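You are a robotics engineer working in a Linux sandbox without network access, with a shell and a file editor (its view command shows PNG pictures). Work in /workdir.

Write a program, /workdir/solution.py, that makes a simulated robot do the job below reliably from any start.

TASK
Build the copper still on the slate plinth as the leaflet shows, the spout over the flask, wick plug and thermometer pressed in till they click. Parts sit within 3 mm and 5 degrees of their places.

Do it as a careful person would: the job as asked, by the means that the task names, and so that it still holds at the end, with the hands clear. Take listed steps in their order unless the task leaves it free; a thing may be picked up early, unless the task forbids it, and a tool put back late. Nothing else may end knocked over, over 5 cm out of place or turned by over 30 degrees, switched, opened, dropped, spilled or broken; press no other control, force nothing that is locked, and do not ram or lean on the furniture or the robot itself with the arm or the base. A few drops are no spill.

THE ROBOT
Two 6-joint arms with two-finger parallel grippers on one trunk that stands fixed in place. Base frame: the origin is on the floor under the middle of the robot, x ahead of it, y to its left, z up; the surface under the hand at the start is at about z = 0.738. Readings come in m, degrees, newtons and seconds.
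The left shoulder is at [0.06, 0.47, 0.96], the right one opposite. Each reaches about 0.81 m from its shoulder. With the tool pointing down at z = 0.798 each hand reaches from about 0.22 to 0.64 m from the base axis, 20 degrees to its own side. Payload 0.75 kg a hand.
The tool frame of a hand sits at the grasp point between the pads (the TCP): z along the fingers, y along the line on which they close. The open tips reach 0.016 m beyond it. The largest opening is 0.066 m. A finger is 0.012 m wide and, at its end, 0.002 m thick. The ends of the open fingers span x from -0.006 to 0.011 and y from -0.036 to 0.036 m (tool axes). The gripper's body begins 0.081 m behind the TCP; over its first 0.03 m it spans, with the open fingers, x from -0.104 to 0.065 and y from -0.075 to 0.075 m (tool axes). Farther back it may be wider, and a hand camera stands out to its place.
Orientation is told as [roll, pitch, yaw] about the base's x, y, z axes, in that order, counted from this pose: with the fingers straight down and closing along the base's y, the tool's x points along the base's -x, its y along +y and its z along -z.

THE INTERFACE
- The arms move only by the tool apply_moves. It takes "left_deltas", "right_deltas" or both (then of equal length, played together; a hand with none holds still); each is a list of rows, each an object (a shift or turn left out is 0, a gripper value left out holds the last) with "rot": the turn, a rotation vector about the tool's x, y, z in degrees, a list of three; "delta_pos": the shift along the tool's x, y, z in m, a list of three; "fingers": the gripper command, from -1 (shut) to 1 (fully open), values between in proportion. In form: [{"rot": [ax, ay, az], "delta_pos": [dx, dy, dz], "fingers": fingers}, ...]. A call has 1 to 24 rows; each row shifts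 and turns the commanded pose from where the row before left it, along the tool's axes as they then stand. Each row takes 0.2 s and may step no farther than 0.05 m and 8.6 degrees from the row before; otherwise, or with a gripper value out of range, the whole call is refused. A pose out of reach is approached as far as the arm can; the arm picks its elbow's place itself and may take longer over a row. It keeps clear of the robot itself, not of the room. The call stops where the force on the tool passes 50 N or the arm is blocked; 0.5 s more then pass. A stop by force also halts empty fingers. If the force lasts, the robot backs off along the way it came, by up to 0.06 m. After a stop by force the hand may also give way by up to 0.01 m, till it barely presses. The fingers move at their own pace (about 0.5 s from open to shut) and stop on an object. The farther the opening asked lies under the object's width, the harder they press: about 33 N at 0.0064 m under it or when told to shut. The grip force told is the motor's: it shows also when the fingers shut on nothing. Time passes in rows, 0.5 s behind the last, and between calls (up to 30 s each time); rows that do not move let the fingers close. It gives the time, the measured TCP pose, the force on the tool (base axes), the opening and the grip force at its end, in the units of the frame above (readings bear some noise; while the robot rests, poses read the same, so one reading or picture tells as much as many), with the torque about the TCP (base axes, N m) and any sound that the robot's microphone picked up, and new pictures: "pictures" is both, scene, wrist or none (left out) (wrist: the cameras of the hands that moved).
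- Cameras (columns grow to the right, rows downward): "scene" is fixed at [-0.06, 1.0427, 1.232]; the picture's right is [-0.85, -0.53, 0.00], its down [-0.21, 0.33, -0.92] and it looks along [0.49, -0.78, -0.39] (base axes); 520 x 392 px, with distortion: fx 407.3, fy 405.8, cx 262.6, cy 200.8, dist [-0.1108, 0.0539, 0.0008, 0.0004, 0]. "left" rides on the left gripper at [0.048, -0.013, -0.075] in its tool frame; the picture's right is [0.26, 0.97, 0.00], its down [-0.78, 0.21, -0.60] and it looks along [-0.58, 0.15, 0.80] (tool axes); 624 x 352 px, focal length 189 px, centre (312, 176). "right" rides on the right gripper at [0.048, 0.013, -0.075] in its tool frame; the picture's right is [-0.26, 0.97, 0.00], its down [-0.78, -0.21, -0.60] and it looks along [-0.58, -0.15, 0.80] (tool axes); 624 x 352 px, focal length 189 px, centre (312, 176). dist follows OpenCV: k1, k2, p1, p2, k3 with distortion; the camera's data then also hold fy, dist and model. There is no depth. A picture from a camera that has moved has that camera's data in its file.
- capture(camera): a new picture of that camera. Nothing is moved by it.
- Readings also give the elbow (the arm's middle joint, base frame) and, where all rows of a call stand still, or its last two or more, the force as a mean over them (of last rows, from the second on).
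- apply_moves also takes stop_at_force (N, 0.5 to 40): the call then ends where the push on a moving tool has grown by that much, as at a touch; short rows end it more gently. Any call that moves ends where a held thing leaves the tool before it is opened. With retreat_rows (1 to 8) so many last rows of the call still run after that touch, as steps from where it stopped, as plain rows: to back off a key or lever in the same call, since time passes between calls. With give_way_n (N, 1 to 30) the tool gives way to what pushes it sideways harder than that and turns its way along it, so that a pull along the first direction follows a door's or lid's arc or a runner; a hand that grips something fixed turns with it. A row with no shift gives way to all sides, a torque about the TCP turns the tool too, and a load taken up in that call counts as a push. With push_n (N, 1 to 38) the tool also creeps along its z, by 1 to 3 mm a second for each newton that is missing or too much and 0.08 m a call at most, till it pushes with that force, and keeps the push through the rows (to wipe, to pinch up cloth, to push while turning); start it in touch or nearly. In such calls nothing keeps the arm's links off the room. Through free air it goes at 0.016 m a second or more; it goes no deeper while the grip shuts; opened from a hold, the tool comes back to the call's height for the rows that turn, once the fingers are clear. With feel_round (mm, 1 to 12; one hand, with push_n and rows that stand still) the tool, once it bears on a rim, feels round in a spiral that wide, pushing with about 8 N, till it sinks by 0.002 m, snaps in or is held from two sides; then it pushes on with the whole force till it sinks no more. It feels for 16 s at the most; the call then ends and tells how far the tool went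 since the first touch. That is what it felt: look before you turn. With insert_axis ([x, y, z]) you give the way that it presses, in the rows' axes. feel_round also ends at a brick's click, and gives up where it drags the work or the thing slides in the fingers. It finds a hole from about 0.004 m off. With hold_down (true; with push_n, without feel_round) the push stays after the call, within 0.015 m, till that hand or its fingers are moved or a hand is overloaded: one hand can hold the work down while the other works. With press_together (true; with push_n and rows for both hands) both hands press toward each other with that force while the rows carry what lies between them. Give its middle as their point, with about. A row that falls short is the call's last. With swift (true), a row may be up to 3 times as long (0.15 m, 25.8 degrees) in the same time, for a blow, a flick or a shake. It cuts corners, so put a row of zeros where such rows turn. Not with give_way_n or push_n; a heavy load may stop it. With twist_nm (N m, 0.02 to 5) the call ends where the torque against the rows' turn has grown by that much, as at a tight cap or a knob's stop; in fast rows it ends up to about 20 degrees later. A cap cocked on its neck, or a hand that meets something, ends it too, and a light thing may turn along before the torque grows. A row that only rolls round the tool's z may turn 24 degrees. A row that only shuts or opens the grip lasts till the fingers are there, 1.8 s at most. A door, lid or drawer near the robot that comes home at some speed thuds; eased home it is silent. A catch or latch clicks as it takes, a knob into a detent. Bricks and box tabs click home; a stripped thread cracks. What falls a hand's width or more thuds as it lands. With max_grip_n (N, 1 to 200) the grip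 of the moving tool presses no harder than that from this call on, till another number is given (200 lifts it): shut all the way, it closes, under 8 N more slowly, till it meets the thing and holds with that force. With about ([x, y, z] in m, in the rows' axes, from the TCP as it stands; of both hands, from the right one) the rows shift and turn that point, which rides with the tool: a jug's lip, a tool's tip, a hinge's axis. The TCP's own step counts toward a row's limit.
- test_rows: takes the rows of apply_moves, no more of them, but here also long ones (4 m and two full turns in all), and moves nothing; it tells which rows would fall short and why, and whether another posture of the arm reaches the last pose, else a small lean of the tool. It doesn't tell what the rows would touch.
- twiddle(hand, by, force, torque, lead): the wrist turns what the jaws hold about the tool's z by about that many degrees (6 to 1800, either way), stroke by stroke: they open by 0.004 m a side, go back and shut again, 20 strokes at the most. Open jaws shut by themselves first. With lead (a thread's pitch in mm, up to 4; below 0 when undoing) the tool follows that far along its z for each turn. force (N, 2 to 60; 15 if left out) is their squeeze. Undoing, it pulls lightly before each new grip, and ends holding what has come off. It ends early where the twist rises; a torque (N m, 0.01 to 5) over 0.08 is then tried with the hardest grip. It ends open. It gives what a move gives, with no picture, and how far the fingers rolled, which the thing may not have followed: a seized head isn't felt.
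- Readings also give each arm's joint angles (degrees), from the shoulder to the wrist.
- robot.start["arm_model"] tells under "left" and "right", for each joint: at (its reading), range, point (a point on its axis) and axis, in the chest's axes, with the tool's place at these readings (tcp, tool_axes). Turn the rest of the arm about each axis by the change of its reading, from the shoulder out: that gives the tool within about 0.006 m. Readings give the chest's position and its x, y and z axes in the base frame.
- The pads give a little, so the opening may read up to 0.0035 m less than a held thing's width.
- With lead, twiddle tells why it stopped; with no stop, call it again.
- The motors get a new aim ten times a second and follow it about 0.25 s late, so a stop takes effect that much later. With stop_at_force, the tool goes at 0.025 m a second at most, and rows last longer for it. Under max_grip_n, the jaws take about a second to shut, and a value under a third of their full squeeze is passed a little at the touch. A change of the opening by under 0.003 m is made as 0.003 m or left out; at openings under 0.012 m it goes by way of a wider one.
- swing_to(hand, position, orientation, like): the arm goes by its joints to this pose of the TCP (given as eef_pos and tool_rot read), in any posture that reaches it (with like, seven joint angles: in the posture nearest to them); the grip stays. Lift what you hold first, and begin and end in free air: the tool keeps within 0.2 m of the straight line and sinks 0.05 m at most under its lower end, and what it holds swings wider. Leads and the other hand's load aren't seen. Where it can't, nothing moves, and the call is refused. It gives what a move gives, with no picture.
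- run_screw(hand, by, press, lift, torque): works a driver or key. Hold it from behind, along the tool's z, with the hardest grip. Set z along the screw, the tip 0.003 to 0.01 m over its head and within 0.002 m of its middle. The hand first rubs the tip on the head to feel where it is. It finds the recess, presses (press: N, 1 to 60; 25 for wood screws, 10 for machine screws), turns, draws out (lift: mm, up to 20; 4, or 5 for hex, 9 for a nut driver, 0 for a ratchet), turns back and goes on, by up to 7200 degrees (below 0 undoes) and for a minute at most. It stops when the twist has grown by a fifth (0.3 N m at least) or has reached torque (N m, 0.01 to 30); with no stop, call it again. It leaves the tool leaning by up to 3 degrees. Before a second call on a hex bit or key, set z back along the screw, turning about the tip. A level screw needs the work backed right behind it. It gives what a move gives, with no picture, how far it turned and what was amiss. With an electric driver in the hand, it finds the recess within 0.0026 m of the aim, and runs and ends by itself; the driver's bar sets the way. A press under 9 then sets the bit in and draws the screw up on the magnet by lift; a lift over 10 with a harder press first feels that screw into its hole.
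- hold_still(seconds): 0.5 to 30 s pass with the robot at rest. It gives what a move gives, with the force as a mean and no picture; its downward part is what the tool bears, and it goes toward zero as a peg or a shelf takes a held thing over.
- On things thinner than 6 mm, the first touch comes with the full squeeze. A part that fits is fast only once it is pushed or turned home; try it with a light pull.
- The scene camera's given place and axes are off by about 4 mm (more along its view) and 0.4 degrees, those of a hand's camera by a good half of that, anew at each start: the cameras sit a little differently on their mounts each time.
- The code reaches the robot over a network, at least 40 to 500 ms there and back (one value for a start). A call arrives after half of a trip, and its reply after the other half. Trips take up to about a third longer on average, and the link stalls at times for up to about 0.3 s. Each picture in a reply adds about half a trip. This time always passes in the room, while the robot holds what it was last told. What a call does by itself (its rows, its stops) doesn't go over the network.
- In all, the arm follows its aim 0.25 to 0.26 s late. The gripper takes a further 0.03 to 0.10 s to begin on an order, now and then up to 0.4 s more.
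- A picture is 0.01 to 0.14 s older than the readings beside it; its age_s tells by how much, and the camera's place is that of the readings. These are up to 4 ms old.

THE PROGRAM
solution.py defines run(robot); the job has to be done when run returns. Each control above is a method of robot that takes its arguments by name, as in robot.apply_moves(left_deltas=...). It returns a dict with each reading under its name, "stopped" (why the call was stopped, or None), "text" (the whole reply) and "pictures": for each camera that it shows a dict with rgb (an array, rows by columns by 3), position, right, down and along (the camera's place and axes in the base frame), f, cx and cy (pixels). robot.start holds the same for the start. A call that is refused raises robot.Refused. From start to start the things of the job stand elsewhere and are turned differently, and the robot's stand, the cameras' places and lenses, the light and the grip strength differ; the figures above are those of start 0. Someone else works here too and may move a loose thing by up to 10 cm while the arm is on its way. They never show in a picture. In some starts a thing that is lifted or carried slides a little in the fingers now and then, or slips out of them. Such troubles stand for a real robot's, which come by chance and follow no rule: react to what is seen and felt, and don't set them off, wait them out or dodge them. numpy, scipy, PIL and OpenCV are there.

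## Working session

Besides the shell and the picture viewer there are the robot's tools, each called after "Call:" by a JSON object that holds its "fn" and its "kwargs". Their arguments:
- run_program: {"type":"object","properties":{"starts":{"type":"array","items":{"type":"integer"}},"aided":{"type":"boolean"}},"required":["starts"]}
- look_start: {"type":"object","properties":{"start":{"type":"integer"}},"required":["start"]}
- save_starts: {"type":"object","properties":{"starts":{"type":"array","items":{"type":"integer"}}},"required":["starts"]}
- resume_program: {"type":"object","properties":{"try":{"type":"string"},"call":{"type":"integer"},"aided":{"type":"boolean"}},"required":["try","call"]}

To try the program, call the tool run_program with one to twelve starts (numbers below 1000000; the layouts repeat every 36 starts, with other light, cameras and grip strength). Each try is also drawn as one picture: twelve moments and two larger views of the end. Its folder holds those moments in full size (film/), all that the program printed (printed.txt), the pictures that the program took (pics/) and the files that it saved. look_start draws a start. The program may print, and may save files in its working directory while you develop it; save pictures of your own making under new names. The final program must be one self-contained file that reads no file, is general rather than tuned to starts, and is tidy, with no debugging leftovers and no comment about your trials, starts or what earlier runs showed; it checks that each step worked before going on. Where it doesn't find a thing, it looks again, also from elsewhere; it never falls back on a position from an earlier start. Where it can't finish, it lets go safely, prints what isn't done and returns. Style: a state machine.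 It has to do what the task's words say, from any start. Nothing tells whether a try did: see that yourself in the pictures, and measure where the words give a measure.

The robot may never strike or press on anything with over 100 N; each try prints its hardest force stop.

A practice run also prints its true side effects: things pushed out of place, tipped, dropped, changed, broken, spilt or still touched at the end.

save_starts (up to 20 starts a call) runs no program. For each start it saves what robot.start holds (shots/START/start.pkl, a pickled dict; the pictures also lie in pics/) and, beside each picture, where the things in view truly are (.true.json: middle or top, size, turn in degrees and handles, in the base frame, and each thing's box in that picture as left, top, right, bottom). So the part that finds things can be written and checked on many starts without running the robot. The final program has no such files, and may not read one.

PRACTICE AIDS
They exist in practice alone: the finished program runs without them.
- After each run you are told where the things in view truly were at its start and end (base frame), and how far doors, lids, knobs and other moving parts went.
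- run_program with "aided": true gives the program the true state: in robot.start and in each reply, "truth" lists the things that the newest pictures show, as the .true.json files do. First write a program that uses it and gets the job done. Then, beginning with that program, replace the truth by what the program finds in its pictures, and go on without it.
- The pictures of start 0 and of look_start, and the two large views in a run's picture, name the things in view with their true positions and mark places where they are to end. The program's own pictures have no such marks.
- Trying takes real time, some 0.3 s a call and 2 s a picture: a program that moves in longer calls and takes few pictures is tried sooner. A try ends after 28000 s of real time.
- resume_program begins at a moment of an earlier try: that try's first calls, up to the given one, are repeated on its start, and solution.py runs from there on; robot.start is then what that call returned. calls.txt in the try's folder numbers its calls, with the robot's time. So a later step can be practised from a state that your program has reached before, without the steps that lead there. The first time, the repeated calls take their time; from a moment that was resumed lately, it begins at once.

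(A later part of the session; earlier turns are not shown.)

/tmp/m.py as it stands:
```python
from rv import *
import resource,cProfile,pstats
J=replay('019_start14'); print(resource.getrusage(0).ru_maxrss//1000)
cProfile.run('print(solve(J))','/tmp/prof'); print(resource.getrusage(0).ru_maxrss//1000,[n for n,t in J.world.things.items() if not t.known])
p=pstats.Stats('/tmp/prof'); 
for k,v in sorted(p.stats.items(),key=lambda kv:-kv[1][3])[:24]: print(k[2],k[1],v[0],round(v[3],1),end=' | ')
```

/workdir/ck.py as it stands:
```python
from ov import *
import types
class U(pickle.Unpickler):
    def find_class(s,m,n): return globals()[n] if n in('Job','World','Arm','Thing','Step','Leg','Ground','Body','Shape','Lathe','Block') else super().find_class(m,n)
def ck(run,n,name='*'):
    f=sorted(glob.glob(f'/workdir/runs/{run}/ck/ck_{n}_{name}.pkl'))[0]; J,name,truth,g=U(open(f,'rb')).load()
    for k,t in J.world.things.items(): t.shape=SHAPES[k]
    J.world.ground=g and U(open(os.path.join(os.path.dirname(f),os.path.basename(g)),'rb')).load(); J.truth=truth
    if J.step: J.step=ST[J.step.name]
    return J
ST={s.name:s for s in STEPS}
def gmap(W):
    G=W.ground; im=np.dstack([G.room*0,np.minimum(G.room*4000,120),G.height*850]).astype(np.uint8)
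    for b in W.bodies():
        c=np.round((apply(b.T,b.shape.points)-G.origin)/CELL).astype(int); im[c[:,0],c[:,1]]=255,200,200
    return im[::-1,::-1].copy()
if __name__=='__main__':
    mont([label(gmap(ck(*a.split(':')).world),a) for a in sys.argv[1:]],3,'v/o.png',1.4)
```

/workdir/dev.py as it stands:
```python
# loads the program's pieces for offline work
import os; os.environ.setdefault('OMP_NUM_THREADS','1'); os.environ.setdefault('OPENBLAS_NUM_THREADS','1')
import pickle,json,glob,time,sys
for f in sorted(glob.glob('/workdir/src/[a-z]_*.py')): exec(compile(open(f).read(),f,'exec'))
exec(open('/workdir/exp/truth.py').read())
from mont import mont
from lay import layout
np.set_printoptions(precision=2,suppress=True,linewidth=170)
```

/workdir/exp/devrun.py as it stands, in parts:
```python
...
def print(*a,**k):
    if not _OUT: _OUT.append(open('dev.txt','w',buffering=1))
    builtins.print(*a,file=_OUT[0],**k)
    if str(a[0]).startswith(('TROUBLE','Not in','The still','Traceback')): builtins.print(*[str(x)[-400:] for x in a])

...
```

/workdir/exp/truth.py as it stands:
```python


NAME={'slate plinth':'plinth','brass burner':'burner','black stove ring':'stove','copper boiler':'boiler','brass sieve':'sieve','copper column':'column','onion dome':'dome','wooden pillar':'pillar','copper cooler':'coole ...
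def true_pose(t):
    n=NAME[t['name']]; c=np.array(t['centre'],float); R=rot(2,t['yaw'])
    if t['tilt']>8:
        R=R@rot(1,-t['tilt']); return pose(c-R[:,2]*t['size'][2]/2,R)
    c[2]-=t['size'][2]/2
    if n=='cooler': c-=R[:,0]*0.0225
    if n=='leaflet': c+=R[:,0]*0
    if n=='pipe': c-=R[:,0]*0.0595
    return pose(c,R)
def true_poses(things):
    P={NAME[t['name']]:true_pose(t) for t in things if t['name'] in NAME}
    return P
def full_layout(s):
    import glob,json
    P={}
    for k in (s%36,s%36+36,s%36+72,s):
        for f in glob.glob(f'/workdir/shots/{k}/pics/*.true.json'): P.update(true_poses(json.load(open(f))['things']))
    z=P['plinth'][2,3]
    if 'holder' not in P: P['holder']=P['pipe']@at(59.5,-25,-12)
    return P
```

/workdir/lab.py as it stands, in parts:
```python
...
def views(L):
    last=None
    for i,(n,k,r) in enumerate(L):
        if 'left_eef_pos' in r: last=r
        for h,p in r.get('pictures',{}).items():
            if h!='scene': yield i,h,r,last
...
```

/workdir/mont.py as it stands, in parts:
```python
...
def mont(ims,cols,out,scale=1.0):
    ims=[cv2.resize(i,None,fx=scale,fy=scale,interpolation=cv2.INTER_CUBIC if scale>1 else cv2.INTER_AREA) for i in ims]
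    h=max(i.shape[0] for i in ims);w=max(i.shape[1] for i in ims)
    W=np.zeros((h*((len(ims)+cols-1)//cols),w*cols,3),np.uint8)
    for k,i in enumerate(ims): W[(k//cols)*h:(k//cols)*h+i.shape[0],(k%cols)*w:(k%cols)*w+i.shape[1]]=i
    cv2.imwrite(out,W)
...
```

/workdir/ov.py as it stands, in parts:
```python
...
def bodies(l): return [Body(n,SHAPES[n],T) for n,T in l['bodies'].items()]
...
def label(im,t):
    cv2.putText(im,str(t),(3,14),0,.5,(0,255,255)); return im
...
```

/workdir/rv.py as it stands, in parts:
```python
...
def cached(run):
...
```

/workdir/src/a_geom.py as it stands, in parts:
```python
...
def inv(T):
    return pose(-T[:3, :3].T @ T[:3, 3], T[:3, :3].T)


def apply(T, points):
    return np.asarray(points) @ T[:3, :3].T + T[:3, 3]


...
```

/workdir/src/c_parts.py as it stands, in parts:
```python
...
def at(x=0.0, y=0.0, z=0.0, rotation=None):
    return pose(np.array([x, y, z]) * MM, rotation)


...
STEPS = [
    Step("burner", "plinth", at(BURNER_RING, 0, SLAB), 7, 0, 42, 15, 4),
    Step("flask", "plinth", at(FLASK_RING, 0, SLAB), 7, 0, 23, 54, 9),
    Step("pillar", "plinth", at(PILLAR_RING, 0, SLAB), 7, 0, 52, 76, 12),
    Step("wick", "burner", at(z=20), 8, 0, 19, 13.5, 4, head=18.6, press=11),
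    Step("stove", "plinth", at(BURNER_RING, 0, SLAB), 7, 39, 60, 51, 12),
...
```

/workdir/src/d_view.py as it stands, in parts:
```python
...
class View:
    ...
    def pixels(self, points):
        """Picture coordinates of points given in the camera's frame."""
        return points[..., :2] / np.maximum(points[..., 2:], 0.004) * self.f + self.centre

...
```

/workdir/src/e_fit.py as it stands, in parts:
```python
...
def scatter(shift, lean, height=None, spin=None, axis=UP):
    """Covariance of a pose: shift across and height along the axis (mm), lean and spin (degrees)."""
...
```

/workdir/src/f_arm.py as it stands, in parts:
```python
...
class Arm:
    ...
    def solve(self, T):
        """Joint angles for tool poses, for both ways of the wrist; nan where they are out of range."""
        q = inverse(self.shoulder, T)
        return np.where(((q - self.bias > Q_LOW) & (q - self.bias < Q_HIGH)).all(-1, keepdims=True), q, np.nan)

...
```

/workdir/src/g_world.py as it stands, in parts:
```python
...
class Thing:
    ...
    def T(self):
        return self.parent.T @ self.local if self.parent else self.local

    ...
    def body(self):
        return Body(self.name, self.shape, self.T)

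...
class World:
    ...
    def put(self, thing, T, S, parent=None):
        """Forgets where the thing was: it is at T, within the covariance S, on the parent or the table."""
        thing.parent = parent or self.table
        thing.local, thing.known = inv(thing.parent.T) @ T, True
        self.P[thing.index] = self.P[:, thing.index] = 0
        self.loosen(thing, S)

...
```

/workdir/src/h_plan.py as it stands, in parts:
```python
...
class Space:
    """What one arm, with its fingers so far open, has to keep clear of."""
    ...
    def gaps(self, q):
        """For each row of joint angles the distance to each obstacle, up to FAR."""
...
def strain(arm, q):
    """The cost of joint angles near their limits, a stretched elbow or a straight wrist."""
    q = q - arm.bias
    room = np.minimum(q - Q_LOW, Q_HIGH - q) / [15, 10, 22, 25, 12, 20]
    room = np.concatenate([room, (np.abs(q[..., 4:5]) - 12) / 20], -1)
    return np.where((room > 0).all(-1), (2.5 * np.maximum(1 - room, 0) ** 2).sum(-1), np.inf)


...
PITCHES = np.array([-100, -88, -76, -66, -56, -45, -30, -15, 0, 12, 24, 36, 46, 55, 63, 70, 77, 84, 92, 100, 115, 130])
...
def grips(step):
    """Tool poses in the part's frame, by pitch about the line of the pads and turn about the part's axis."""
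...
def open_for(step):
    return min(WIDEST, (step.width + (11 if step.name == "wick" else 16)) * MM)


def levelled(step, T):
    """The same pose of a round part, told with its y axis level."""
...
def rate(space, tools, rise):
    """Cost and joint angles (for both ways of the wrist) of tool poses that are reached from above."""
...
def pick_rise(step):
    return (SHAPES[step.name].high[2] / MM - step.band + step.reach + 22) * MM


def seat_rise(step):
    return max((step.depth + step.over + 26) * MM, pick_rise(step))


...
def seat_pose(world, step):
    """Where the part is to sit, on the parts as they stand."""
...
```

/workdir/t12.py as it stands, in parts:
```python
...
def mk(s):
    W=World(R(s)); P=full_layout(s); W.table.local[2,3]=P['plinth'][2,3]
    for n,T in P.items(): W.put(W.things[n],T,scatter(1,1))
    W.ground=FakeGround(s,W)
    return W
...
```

```bash
cd /workdir && python - < /tmp/m.py; cat > t16.py <<'EOF'
from t12 import *
from ck import ck,ST
def why(W,st,T,rise):
    th=W.things[st.name]; bs=W.bodies(th)+[th.body.at(T)]; o=[]
    for arm in W.arms:
        sp=Space(W,arm,open_for(st),bs); names=['floor','platf','ground']+[b.name for b in bs]; tools=T@grips(st)
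        c,_=rate(sp,tools,rise)
        if np.isfinite(c).any(): o.append(arm.hand[0]+'ok'+','.join(map(str,PITCHES[np.isfinite(c).any((1,2))]))); continue
        q=arm.solve(tools); k=np.isfinite(strain(arm,q))
        if not k.any(): o.append(arm.hand[0]+('-' if not np.isfinite(q).all(-1).any() else 'strain')); continue
        g=sp.gaps(q[k]); i=g.min(1).argmax(); o.append(f'{arm.hand[0]}{k.sum()}:{names[g[i].argmin()]}{g[i].min()*1e3:.0f}')
    return ' '.join(o)
def diag(W,st):
    return f'{st.name} PICK {why(W,st,levelled(st,W.things[st.name].T),pick_rise(st))} PLACE {why(W,st,seat_pose(W,st),seat_rise(st))[:70]}'
if __name__=='__main__':
  for a in sys.argv[1:]:
    if 'start' in a:
        J=ck(*a.split(':')); st=next(s for s in STEPS if not J.world.things[s.name].built); print(a,diag(J.world,st)); continue
    s,ns=a.split(':'); W=mk(int(s))
    for st in STEPS:
        if st.name[:4] in ns.split(','): print(s,diag(W,st))
        W.put(W.things[st.name],seat_pose(W,st),scatter(1,1))
EOF
echo; python t16.py 019_start1:53:choose 019_start8:204:choose 019_start23:154:choose 2:burn,wick,stov 4:wick 7:stov,boil,colu 10:pipe 15:stov 16:wick 19:wick,colu 20:boil 22:wick 25:burn 26:wick 28:pipe 30:burn,wick 31:ther 34:siev
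```

```text
235
inspect
431 ['flask', 'wick']
<built-in method builtins.exec> 0 1 31.3 | <module> 1 1 31.3 | solve 25 1 31.3 | search 163 2 26.3 | locate 140 16 21.4 | finds 237 17 21.3 | fit 58 826 10.6 | orient 146 6 7.5 | guesses 219 159 7.4 | scan 18 1935 6.6 | colours_at 191 622 6.3 | support 109 161 6.0 | <genexpr> 111 805 6.0 | <method 'reduce' of 'numpy.ufunc' objects> 0 229514 5.6 | __init__ 106 3610 5.2 | calibrate 109 1 4.5 | cover 127 270 4.4 | search 31 290 4.0 | anchor 260 2 3.9 | slide 116 160 3.7 | __init__ 171 3 3.5 | <built-in method builtins.sum> 0 4970 3.3 | review 217 4 3.1 | absorb 201 60 3.1 | 
019_start1:53:choose burner PICK l394:boiler-5 r- PLACE lok-45,-30,-15,0,12,24,36,46,55,63,70 rok-45,-30,-15,0,12,24,36,46,55
019_start8:204:choose wick PICK l- r118:floor0 PLACE lok-56,-45,-30,-15,12,24,36,46,55,63,70,77 rok-56,-45,-30,-15,24,36,46
019_start23:154:choose pillar PICK l- r- PLACE lok-76,-66,-56,-45,-30,-15,0,12,24,36,46,55,63,70,77,84,92 rok-76,-66,
2 burner PICK l147:ground-23 r- PLACE lok-45,46,55,63,70 rok-45,-30,-15,12,24,36,46,55,63,70
2 wick PICK l- r68:floor-1 PLACE lok-56,-45,46,55,63,70,77 rok-56,-45,-30,-15,12,24,36,46,55,63,70
2 stove PICK l333:ground-49 r- PLACE lok-66,-56,-45,46,55,63,70,77,84 rok-66,-56,-45,-30,-15,12,24,36,46,55
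4 wick PICK l- rok-100,100,115,130 PLACE lok-56,-45,-30,-15,0,12,24,36,46,55,63,70,77 rok-56,-45,-30,-15,24,36,
7 stove PICK l20:pillar-3 r- PLACE lok-66,-56,-45,-30,36,46,55,63,70,77,84 rok-66,-56,-45,-30,-15,0,12,24
7 boiler PICK l360:ground-11 r- PLACE lok-88,-76,-66,-56,-45,-30,36,46,55,63,70,77,84,92,100 rok-88,-76,-66,
7 column PICK l422:ground0 r- PLACE lok-100,-88,-76,-66,-56,-45,36,46,55,63,70,77,84,92,100 rok-100,-88,-7
10 pipe PICK l- rok-66,-56,-45,-30,24,36,46,55,63,70,77,84,92 PLACE lok-66,-56,-45,-30,24,36,46,55,63,70,77 rok-66,70
15 stove PICK l78:ground3 r- PLACE lok-45,46,55,63,70 rok-66,-56,-45,36,46,55,63,70,77
16 wick PICK l- rok130 PLACE l16:pillar-12 rok-56,-45,-30,-15,24,36,46,55,63,70,77
19 wick PICK l- r100:floor1 PLACE l- rok-56,-45,-30,-15,0,12,24,36,46,55,63,70,77
19 column PICK l90:ground-26 r- PLACE l- rok-100,-88,-76,-66,-56,-45,-30,-15,12,24,36,46,55,63,70,77,84,92,1
20 boiler PICK l347:ground-23 r- PLACE lok-88,-76,-66,-56,-45,46,55,63,70,77,84,92,100 rok-88,-76,-66,-56,-45
22 wick PICK l- r96:floor1 PLACE lok-56,-45,-30,-15,12,24,36,46,55,63,70,77 rok-56,-45,-30,-15,0,12,24,
25 burner PICK l214:ground-12 r- PLACE lok-45,46,55,63,70 rok-45,-30,-15,0,12,24,36,46,55,63,70
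26 wick PICK l- r217:flask0 PLACE lok-56,-45,-30,-15,0,12,24,36,46,55,63,70,77 rok-56,-45,-30,-15,0,12,2
28 pipe PICK l- rok-66,-56,-45,-30,-15,12,24,36,46,55,63,70,77,84,92,100 PLACE l- rok-100,-88,-76,-66,-56,-45,46,55,63,70,77,84,92,100
30 burner PICK l344:ground-6 r- PLACE lok-30,-15,12,24,36,46,55 rok-45,-30,24,36,46,55
30 wick PICK l- r102:floor-1 PLACE lok-56,-45,-30,-15,12,24,36,46,55,63,70 rok-45,-30,24,36
31 thermometer PICK l180:boiler-6 r- PLACE lok-100,-88,-76,-66,-56,-45,-30,-15,0,12,24,36,46,55,63,70,77,84,92,10
34 sieve PICK l31:ground-36 r- PLACE lok-76,-66,-56,-45,-30,-15,12,24,36,46,55,63,70,77,84 rok-76,-66,-56,-
```

```bash
cd /workdir && python - <<'EOF'
from rv import *
J=cached('019_start1'); ims=[]
for i in (0,7,8,9,17,19):
    v=J.views[i]; im=(255*(v.rgb[:,:,::-1]/255.)**.6).astype(np.uint8)
    for z,c in ((.84,(0,0,255)),(J.world.floor,(255,255,0))):
        p=np.array([(.185,y,z) for y in np.arange(-.7,.7,.02)]); uv=v.pixels(apply(inv(v.camera),p))
        for x,y in uv: cv2.circle(im,(int(x),int(y)),1,c,-1)
    ims.append(label(im[:150][::-1,::-1].copy(),f'{v.camera[:3,3]}'))
f=sorted(glob.glob('runs/019_start11/film/*'))
print(f[-3:]); a=cv2.imread(f[-1]); print(a.shape)
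mont(ims,2,'v/o.png')
EOF
```

```text
['runs/019_start11/film/09_1039s.png', 'runs/019_start11/film/10_1277s.png', 'runs/019_start11/film/11_1467s.png']
(400, 640, 3)
```

View /workdir/v/o.png

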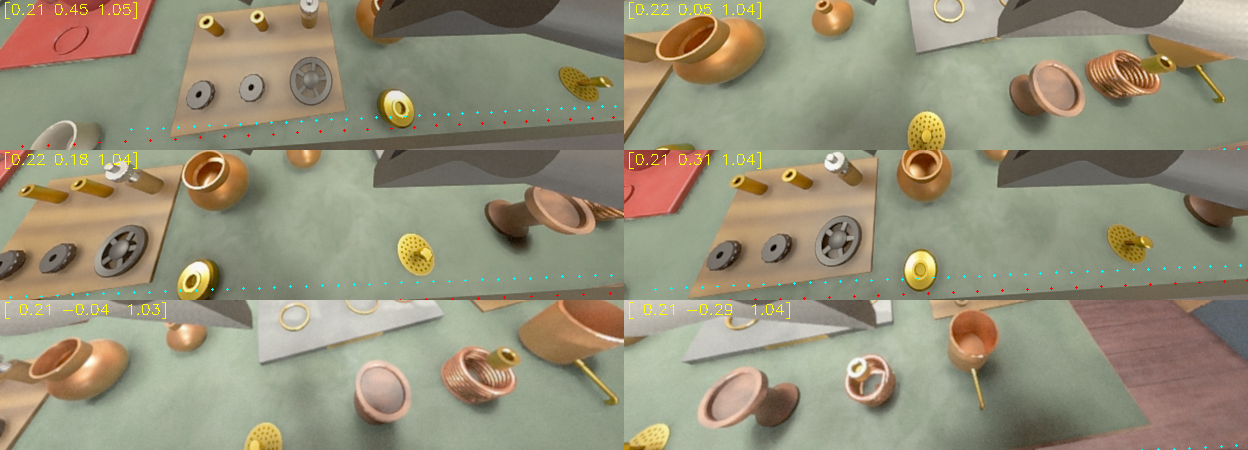

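View /workdir/runs/019_start11/film.png

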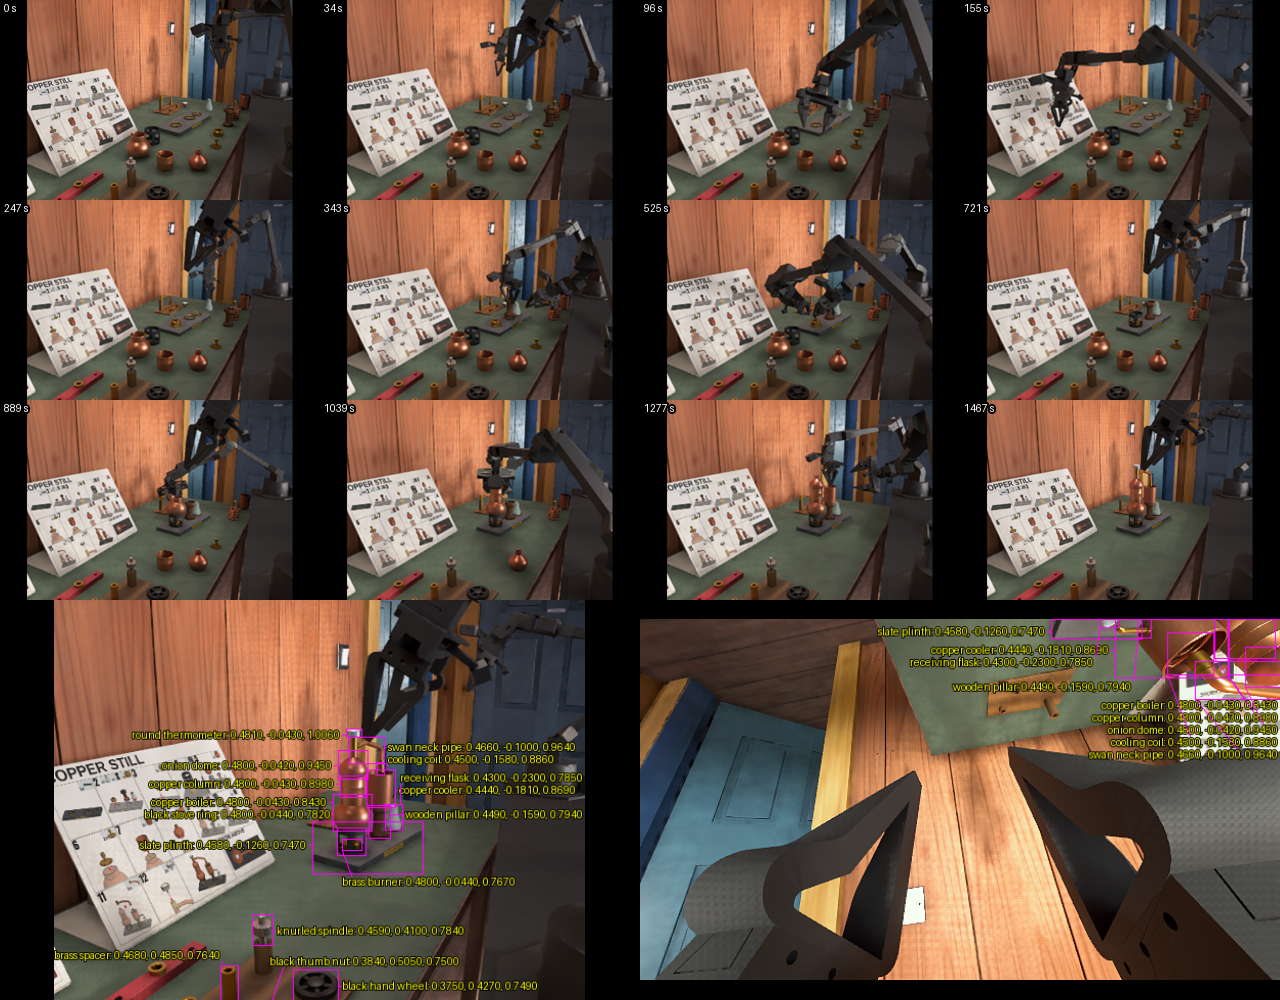

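```bash
cd /workdir && ls && wc -l src/* && cat build.py ed.py
```

```text
ba.py
ba0.py
ba0_005_start4.pkl
ba0_007_start7.pkl
ba0_010_start30.pkl
ba1.py
ba1_cams.pkl
build.py
c1.py
cache
ck.py
col.pkl
d1.py
d10.py
d11.py
d12.py
d13.py
d2.py
d3.py
d4.py
d5.py
d6.py
d7.py
d8.py
d9.py
dev.py
ds.sh
ed.py
em.py
em2.py
exp
j2.py
j3.py
jl.py
lab.py
lay.py
low.py
lst.py
mon.sh
mont.py
o1.txt
o2.txt
old
ov.py
pall.sh
par.json
par.sh
par2.sh
pics
plot_layouts.py
runs
rv.py
s1.py
s2.py
s3.py
sf.py
shots
show.py
shp.py
solution.py
src
start0
sv.py
t1.py
t10.py
t11.py
t12.py
t13.py
t14.py
t15.py
t16.py
t2.py
t3.py
t4.py
t5.py
t6.py
t7.py
t8.py
t9.py
v
    95 src/a_geom.py
   197 src/b_solids.py
    94 src/c_parts.py
   157 src/d_view.py
    83 src/e_fit.py
   299 src/f_arm.py
   261 src/g_world.py
   300 src/h_plan.py
   304 src/i_find.py
   469 src/j_job.py
  2259 total
import sys,glob
src=''.join(open(f).read() for f in sorted(glob.glob('/workdir/src/[a-z]_*.py')))
if sys.argv[1]!='final':
    src+=open('/workdir/exp/truth.py').read()+open('/workdir/exp/devrun.py').read().replace('#DEVOPTS','\n'.join(sys.argv[2:]))
open('/workdir/solution.py','w').write(src)
def sub(f,a,b):
    f=f if '/' in f else [g for g in __import__('glob').glob('/workdir/src/*.py') if g.split('/')[-1].startswith(f)][0]
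    s=open(f).read(); assert s.count(a)==1,(f,a,s.count(a)); open(f,'w').write(s.replace(a,b))
def between(f,a,b,new):
    f=f if '/' in f else [g for g in __import__('glob').glob('/workdir/src/*.py') if g.split('/')[-1].startswith(f)][0]
    s=open(f).read(); assert s.count(a)==1,(f,a,s.count(a)); i=s.index(a); j=s.index(b,i+1) if b else len(s); open(f,'w').write(s[:i]+new+s[j:])
```

```bash
cd /workdir && cat src/a_geom.py src/b_solids.py src/c_parts.py
```

```text
import math
from contextlib import contextmanager, suppress
from dataclasses import dataclass, replace
from functools import lru_cache
from itertools import islice

import cv2
import numpy as np
from scipy.interpolate import CubicSpline
from scipy.ndimage import distance_transform_edt
from scipy.sparse.csgraph import dijkstra
from scipy.spatial import cKDTree
from scipy.spatial.distance import cdist
from scipy.spatial.transform import Rotation

MM = 1e-3
UP = np.array([0.0, 0.0, 1.0])


# ---------------------------------------------------------------- poses (4 x 4 matrices)

def unit(v):
    v = np.asarray(v, float)
    return v / np.maximum(np.linalg.norm(v, axis=-1, keepdims=True), 1e-12)


def wrap(degrees):
    return (degrees + 180.0) % 360.0 - 180.0


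def ramp(x, low, high):
    return np.clip((x - low) / (high - low), 0, 1)


def pose(position=(0, 0, 0), rotation=None):
    T = np.eye(4)
    T[:3, 3] = position
    if rotation is not None:
        T[:3, :3] = rotation
    return T


def rot(axis, degrees):
    """Turn about the x, y or z axis (0, 1, 2); degrees may be an array."""
    a = np.radians(degrees)
    i, j = (axis + 1) % 3, (axis + 2) % 3
    R = np.zeros(np.shape(a) + (3, 3))
    R[..., axis, axis] = 1.0
    R[..., i, i] = R[..., j, j] = np.cos(a)
    R[..., j, i] = np.sin(a)
    R[..., i, j] = -np.sin(a)
    return R


def turn(rotvec):
    return cv2.Rodrigues(np.asarray(rotvec, float))[0]


def rotvec(R):
    return Rotation.from_matrix(R[:3, :3]).as_rotvec()


def turn_between(a, b):
    """The least turn that takes direction a to direction b."""
    axis = np.cross(a, b)
    angle = math.atan2(np.linalg.norm(axis), np.dot(a, b))
    if np.linalg.norm(axis) < 1e-9:
        axis = np.cross(a, [0.6, 0.8, 0.0])
    return turn(unit(axis) * angle)


def angle_between(a, b):
    return math.degrees(math.atan2(np.linalg.norm(np.cross(a, b)), np.dot(a, b)))


def heading(v):
    return math.degrees(math.atan2(v[1], v[0]))


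def inv(T):
    return pose(-T[:3, :3].T @ T[:3, 3], T[:3, :3].T)


def apply(T, points):
    return np.asarray(points) @ T[:3, :3].T + T[:3, 3]


def shifted(T, offset):
    return pose(T[:3, 3] + offset, T[:3, :3])


def nudged(T, step, pivot):
    """T shifted by step[:3] and turned by the rotation vector step[3:] about pivot."""
    R = turn(step[3:])
    return pose(pivot + step[:3] + R @ (T[:3, 3] - pivot), R @ T[:3, :3])


# ---------------------------------------------------------------- solids

def curve(*points, pieces=4):
    """A smooth run of profile points through the given ones."""
    points = np.array(points, float)
    s = np.r_[0, np.cumsum(np.linalg.norm(np.diff(points, axis=0), axis=1))]
    return CubicSpline(s, points)(np.linspace(0, s[-1], pieces * (len(points) - 1) + 1)).tolist()


def box_distance(points, low, high):
    out = np.maximum(low - points, points - high)
    return np.linalg.norm(np.maximum(out, 0), axis=-1) + np.minimum(out.max(-1), 0)


class Lathe:
    """A solid of revolution. The profile (radius, height in mm) runs up its outside."""

    def __init__(self, colour, profile, frame=None, rims=True, limbs=True):
        self.colour, self.frame = colour, np.eye(4) if frame is None else frame
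        p = np.array(profile, float) * MM
        self.start, self.run = p[:-1], np.diff(p, axis=0)
        normal = unit(self.run[:, ::-1] * [1, -1])
        closed = np.allclose(p[0], p[-1])
        before = np.vstack([normal[-1 if closed else 0], normal])
        after = np.vstack([normal, normal[0 if closed else -1]])
        sharp = (before * after).sum(1) < math.cos(math.radians(28))
        mean = unit(before + after)
        points, normals = [], []
        for i, run in enumerate(self.run):
            count = max(1, int(np.linalg.norm(run) / (0.7 * MM)))
            s = (np.arange(count)[:, None] + 0.5) / count
            a, b = (normal[i] if sharp[k] else mean[k] for k in (i, i + 1))
            if np.linalg.norm(run) > 6 * MM:
                a = b = normal[i]
            points.append(p[i] + s * run)
            normals.append(unit(a + s * (b - a)))
        self.skin, self.skin_normal = np.vstack(points), np.vstack(normals)
        self.limbs = limbs
        creases = [np.zeros((0, 9))]
        for i in np.flatnonzero(sharp[:len(p) - closed]) if rims else ():
            a = np.linspace(0, 2 * np.pi, max(24, int(p[i, 0] * 4.5 / MM)), endpoint=False)
            c, s, o = np.cos(a), np.sin(a), np.ones_like(a)
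            creases.append(np.c_[p[i, 0] * c, p[i, 0] * s, p[i, 1] * o, -s, c, 0 * o,
                                 mean[i, 0] * c, mean[i, 0] * s, mean[i, 1] * o])
        self.creases = np.vstack(creases)

    def limb(self, eye):
        """Points where the smooth surface turns away from the eye, with their normals."""
        (r, z), (nr, nz) = self.skin.T, self.skin_normal.T
        with np.errstate(all="ignore"):
            c = (r - nz * (eye[2] - z) / nr) / math.hypot(eye[0], eye[1])
        k = np.flatnonzero((np.abs(c) < 1) & (nr > 0) & self.limbs)
        a = math.atan2(eye[1], eye[0]) + np.r_[np.arccos(c[k]), -np.arccos(c[k])]
        k = np.r_[k, k]
        return (np.c_[r[k] * np.cos(a), r[k] * np.sin(a), z[k]],
                np.c_[nr[k] * np.cos(a), nr[k] * np.sin(a), nz[k]])

    def hit(self, eye, rays):
        """How far along each ray the solid is met (inf where it is missed)."""
        dz = np.where(np.abs(rays[:, 2:]) < 1e-5, 1e-5, rays[:, 2:])
        t0, t1 = (self.start[:, 1] - eye[2]) / dz, self.run[:, 1] / dz
        dd, od = (rays[:, :2] ** 2).sum(1, keepdims=True), rays[:, :2] @ eye[:2, None]
        r0, dr = self.start[:, 0], self.run[:, 0]
        a = dd * t1 * t1 - dr * dr
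        b = t1 * (dd * t0 + od) - r0 * dr
        c = t0 * (dd * t0 + 2 * od) + eye[:2] @ eye[:2] - r0 * r0
        best = np.full(len(rays), np.inf)
        with np.errstate(all="ignore"):
            root = np.sqrt(b * b - a * c)
            for s in ((-b - root) / a, (-b + root) / a):
                t = t0 + s * t1
                best = np.minimum(best, np.where((s >= 0) & (s <= 1) & (t > 0), t, np.inf).min(1))
        return best

    def distance(self, points):
        """Distance from the surface, below zero inside."""
        r = np.hypot(points[:, :1], points[:, 1:2]) - self.start[:, 0]
        z = points[:, 2:] - self.start[:, 1]
        dr, dz = self.run.T
        s = np.clip((r * dr + z * dz) / (dr * dr + dz * dz), 0, 1)
        crossed = ((z > 0) != (z > dz)) & ((r * dz - z * dr) * dz < 0)
        return np.hypot(r - s * dr, z - s * dz).min(1) * np.where(crossed.sum(1) % 2, -1, 1)

    def cloud(self, spacing):
        """Points spread over the surface, with their normals."""
        out = []
        stride = max(1, int(spacing / (0.7 * MM)))
        for (r, z), (nr, nz) in zip(self.skin[::stride], self.skin_normal[::stride]):
            a = np.linspace(0, 2 * np.pi, max(4, int(2 * np.pi * r / spacing)), endpoint=False) + z * 500
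            out.append(np.c_[r * np.cos(a), r * np.sin(a), z + 0 * a, nr * np.cos(a), nr * np.sin(a), nz + 0 * a])
        return np.vstack(out)


class Block:
    """A box between two corners (mm)."""

    def __init__(self, colour, low, high, frame=None, edges=(0, 1, 2)):
        self.colour, self.frame = colour, np.eye(4) if frame is None else frame
        self.low, self.high = np.array(low, float) * MM, np.array(high, float) * MM
        creases = [np.zeros((0, 9))]
        for k in edges:
            i, j = (k + 1) % 3, (k + 2) % 3
            count = max(2, int((self.high[k] - self.low[k]) / (1.5 * MM)))
            for si in (-1, 1):
                for sj in (-1, 1):
                    e = np.zeros((count, 9))
                    e[:, k] = np.linspace(self.low[k], self.high[k], count + 2)[1:-1]
                    e[:, i] = (self.high if si > 0 else self.low)[i]
                    e[:, j] = (self.high if sj > 0 else self.low)[j]
                    e[:, 3 + k], e[:, 6 + i], e[:, 6 + j] = 1, si * 0.707, sj * 0.707
                    creases.append(e)
        self.creases = np.vstack(creases)

    def limb(self, eye):
        return np.zeros((0, 3)), np.zeros((0, 3))

    def hit(self, eye, rays):
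        with np.errstate(all="ignore"):
            a, b = (self.low - eye) / rays, (self.high - eye) / rays
        near, far = np.minimum(a, b).max(1), np.maximum(a, b).min(1)
        return np.where((near <= far) & (near > 0), near, np.inf)

    def distance(self, points):
        return box_distance(points, self.low, self.high)

    def cloud(self, spacing):
        out = []
        for k in range(3):
            for side, sign in ((self.low, -1), (self.high, 1)):
                axes = [np.linspace(a, b, max(1, int((b - a) / spacing)) + 2)[1:-1]
                        for a, b in zip(self.low, self.high)]
                axes[k] = side[k:k + 1]
                p = np.stack(np.meshgrid(*axes), -1).reshape(-1, 3)
                out.append(np.c_[p, np.tile(sign * np.eye(3)[k], (len(p), 1))])
        return np.vstack(out)


def rod(colour, radius, a, b, rims=False):
    """A cylinder between two points (mm)."""
    a, b = np.array(a, float), np.array(b, float)
    length = np.linalg.norm(b - a)
    return Lathe(colour, [(0, 0), (radius, 0), (radius, length), (0, length)],
                 pose(a * MM, turn_between(UP, b - a)), rims)


class Shape:
    """A rigid thing made of several solids, with its foot at z = 0."""

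    def __init__(self, *solids, spacing=3):
        self.solids = solids
        clouds = [s.cloud(spacing * MM) for s in solids]
        self.points = np.vstack([apply(s.frame, c[:, :3]) for s, c in zip(solids, clouds)])
        self.normals = np.vstack([c[:, 3:] @ s.frame[:3, :3].T for s, c in zip(solids, clouds)])
        self.colour = np.concatenate([np.full(len(c), s.colour) for s, c in zip(solids, clouds)])
        self.low, self.high = self.points.min(0) - 0.5 * MM, self.points.max(0) + 0.5 * MM
        self.middle, self.weight = (self.low + self.high) / 2, self.points.mean(0)
        self.radius = np.linalg.norm(self.points - self.middle, axis=1).max() + 3 * MM
        self.back = [inv(s.frame) for s in solids]
        self.creases = np.vstack([np.hstack([apply(s.frame, s.creases[:, :3]),
                                             s.creases[:, 3:6] @ s.frame[:3, :3].T,
                                             s.creases[:, 6:] @ s.frame[:3, :3].T]) for s in solids])

    def outline(self, eye):
        """Edge points, normals of the planes through eye and edge, and outward directions."""
        p, tangent, out = self.creases[:, :3], self.creases[:, 3:6], self.creases[:, 6:]
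        across = unit(np.cross(tangent, p - eye))
        across *= np.where((across * out).sum(1, keepdims=True) < 0, -1, 1)
        rows = [np.hstack([p, across, out])]
        for solid, back in zip(self.solids, self.back):
            p, n = solid.limb(apply(back, eye))
            n = n @ back[:3, :3]
            rows.append(np.hstack([apply(solid.frame, p), n, n]))
        rows = np.vstack(rows)
        return rows[:, :3], rows[:, 3:6], rows[:, 6:]

    def hit(self, eye, rays):
        """How far along each unit ray the thing is met (inf where it is missed)."""
        to = self.middle - eye
        near = np.flatnonzero(to @ to - (rays @ to) ** 2 < self.radius ** 2)
        depth = np.full(len(rays), np.inf)
        if len(near):
            depth[near] = self.depths(eye, rays[near]).min(0)
        return depth

    def depths(self, eye, rays):
        """The same for each of its solids."""
        return np.array([s.hit(apply(back, eye), rays @ back[:3, :3].T) for s, back in zip(self.solids, self.back)])

    def distance(self, points, beyond):
        """Distance from the surface; where it is beyond the given values, a lower bound."""
        d = box_distance(points, self.low, self.high)
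        near = d < beyond
        if near.any():
            d[near] = np.min([s.distance(apply(back, points[near])) for s, back in zip(self.solids, self.back)], axis=0)
        return d


# ---------------------------------------------------------------- the kit (sizes in mm)

BROWN, BRASS, BLACK, GREY, WHITE, TABLE = range(6)
SLAB, BURNER_RING, PILLAR_RING, FLASK_RING, PIPE_SPAN = 20.0, -85.0, 35.0, 107.8, 120.0


def at(x=0.0, y=0.0, z=0.0, rotation=None):
    return pose(np.array([x, y, z]) * MM, rotation)


def hoop(stuff, inner, outer, low, high, frame=None, **edges):
    return Lathe(stuff, [(inner, low), (outer, low), (outer, high), (inner, high), (inner, low)], frame, **edges)


SHAPES = {
    "plinth": Shape(Block(GREY, (-150, -59.8, 0.5), (150, 59.8, SLAB)),
                    *[hoop(BRASS, r, r + 3, SLAB, 25.7, at(x))
                      for x, r in ((BURNER_RING, 22.5), (PILLAR_RING, 25.3), (FLASK_RING, 22.3))]),
    "holder": Shape(Block(BROWN, (-100, -50, 0), (100, 50, 6)),
                    *[hoop(BROWN, r - 5, r, 6, top, at(x, y))
                      for x, y, r, top in ((-60, 25, 10, 66), (60, 25, 10, 19.5), (-45, -28, 11, 17.3), (35, -28, 8.8, 21.7))]),
    "burner": Shape(Lathe(BRASS, [(0, 0), (20.2, 0), (21, 17.6), (18.3, 22.7), (9.5, 24.2), (9.5, 28), (7.2, 28),
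                                  (5.8, 26.8), (5.8, 16), (0, 16)])),
    "flask": Shape(Lathe(GREY, [(0, 0), *curve((20.3, 0), (21.1, 7), (20.8, 15), (16.2, 29), (11.8, 43), (11.3, 52),
                                               (12.4, 62)), (0, 62)])),
    "pillar": Shape(Lathe(BROWN, [(0, 0), (24.1, 0), (24.1, 8.4), (13.6, 20), (13.6, 61.5), (26, 70.2), (26, 82),
                                 (21.2, 82), (21.2, 73.8), (0, 73.8)])),
    "wick": Shape(Lathe(BRASS, [(0, 0), (3.8, 0), (5.4, 1.2), (5.4, 8.3), (9.55, 8.3), (9.55, 17.4), (8, 18.6), (0, 18.6)]),
                  Lathe(WHITE, [(0, 18.6), (3.1, 18.6), (3.1, 26), (0, 26)]), spacing=1.5),
    "stove": Shape(hoop(BLACK, 27.3, 30.1, 0, 10.6), hoop(BLACK, 27, 30, 44.8, 58),
                   hoop(BLACK, 27.7, 29.4, 10.6, 44.8, rims=False, limbs=False)),
    "boiler": Shape(Lathe(BROWN, [(0, 0), (25.4, 0), (25.4, 7.5),
                                   *curve((32.1, 7.5), (40.3, 19), (42, 32), (36.2, 50), (26.3, 60.3), pieces=3),
                                   (26.3, 80), (24.5, 80), (24.5, 59.7), (19.2, 59.7), (19.2, 10), (0, 10)])),
    "sieve": Shape(Lathe(BRASS, [(0, 0), (22.5, 0), (22.5, 2.2), (2.5, 2.2), (2.5, 23.3), (6, 23.3), (6, 35), (0, 35)]),
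                   spacing=2),
    "column": Shape(Lathe(BROWN, [(20.4, 0), (22.6, 0), (22.6, 9.8), (26, 9.8), (26, 50), (24, 50), (24, 11), (20.4, 11),
                                   (20.4, 0)])),
    "dome": Shape(Lathe(BROWN, [(0, 0), (22.8, 0), (22.8, 9.9),
                                 *curve((26.5, 9.9), (30, 23.5), (25.3, 36), (15.1, 45), (9, 50.1), pieces=3),
                                 (9, 64), (5.7, 64), (5.7, 50), (0, 50)])),
    "cooler": Shape(Lathe(BROWN, [(0, 0), (19.3, 0), (19.3, 8.2), (29.6, 8.2), (29.6, 79), (30.6, 81), (30.6, 83),
                                   (28.3, 83), (28.3, 10.5), (0, 10.5)]),
                    rod(BRASS, 2.2, (29.6, 0, 21), (71.7, 0, 18.2)), rod(BRASS, 2.2, (71.7, 0, 18.2), (73.4, 0, 6.5))),
    "coil": Shape(hoop(BROWN, 21.8, 26, 0, 57),
                  Lathe(BRASS, [(0, 74), (8.9, 74), (8.9, 94), (5.7, 94), (5.7, 80), (0, 80)])),
    "pipe": Shape(Lathe(BRASS, [(0, 42), (4, 42), (4, 54), (8.9, 54), (8.9, 82), (4.2, 82), (4.2, 68), (0, 68)]),
                  rod(BRASS, 6.4, (8, 0, 61.8), (16.4, 0, 61.8)), rod(BROWN, 5.8, (16.4, 0, 61.8), (49.3, 0, 66.1)),
                  rod(BROWN, 5.8, (49.3, 0, 66.1), (110.5, 0, 49.4)), rod(BROWN, 5.8, (110.5, 0, 49.4), (117.6, 0, 19)),
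                  Lathe(BRASS, [(0, 0), (4, 0), (4, 10.6), (7, 10.6), (7, 19), (0, 19)], at(PIPE_SPAN))),
    "thermometer": Shape(Lathe(GREY, [(0, 0), (2.9, 0), (2.9, 15), (16, 15), (16, 25), (15.1, 26.7), (0, 26.7)]),
                         Lathe(WHITE, [(0, 26), (14, 26), (14, 26.8), (0, 26.8)], rims=False, limbs=False), spacing=2),
}
KEYED = ("plinth", "holder", "cooler", "pipe")       # the things that are not round
PIPE_IN_HOLDER = at(-60, 25, 12)


@dataclass
class Step:
    """One step of the leaflet: where a part goes and how it is held."""
    name: str
    base: str               # the part that it sits on
    seat: np.ndarray        # its pose on that part
    depth: float            # how far it goes down into its seat
    over: float             # how far it goes down past other parts before that
    width: float            # its width where it is gripped
    band: float             # the height at which it is gripped
    reach: float            # how far the finger tips go past that place
    keyed: bool = False     # its turn about the upright matters
    head: float = 0.0       # of a plug that clicks in: the height at which it is pressed
    press: float = 0.0      # and how hard it is pressed while it is held (N)

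    @property
    def clicks(self):
        return self.head > 0


STEPS = [
    Step("burner", "plinth", at(BURNER_RING, 0, SLAB), 7, 0, 42, 15, 4),
    Step("flask", "plinth", at(FLASK_RING, 0, SLAB), 7, 0, 23, 54, 9),
    Step("pillar", "plinth", at(PILLAR_RING, 0, SLAB), 7, 0, 52, 76, 12),
    Step("wick", "burner", at(z=20), 8, 0, 19, 13.5, 4, head=18.6, press=11),
    Step("stove", "plinth", at(BURNER_RING, 0, SLAB), 7, 39, 60, 51, 12),
    Step("boiler", "stove", at(z=50), 8, 0, 52, 71, 8),
    Step("sieve", "boiler", at(z=60), 20, 0, 12, 29, 8),
    Step("column", "boiler", at(z=70), 10, 15, 52, 38, 14),
    Step("dome", "column", at(z=40), 10, 0, 18, 58, 6),
    Step("cooler", "pillar", at(z=74.2), 8, 0, 60, 66, 14, keyed=True),
    Step("coil", "cooler", at(z=10.5), 72.5, 0, 18, 86, 8),
    Step("pipe", "dome", at(z=10), 12, 0, 18, 76, 6, keyed=True),
    Step("thermometer", "pipe", at(z=69.5), 12.5, 0, 32, 20.5, 9, head=26.7, press=32),
]
```

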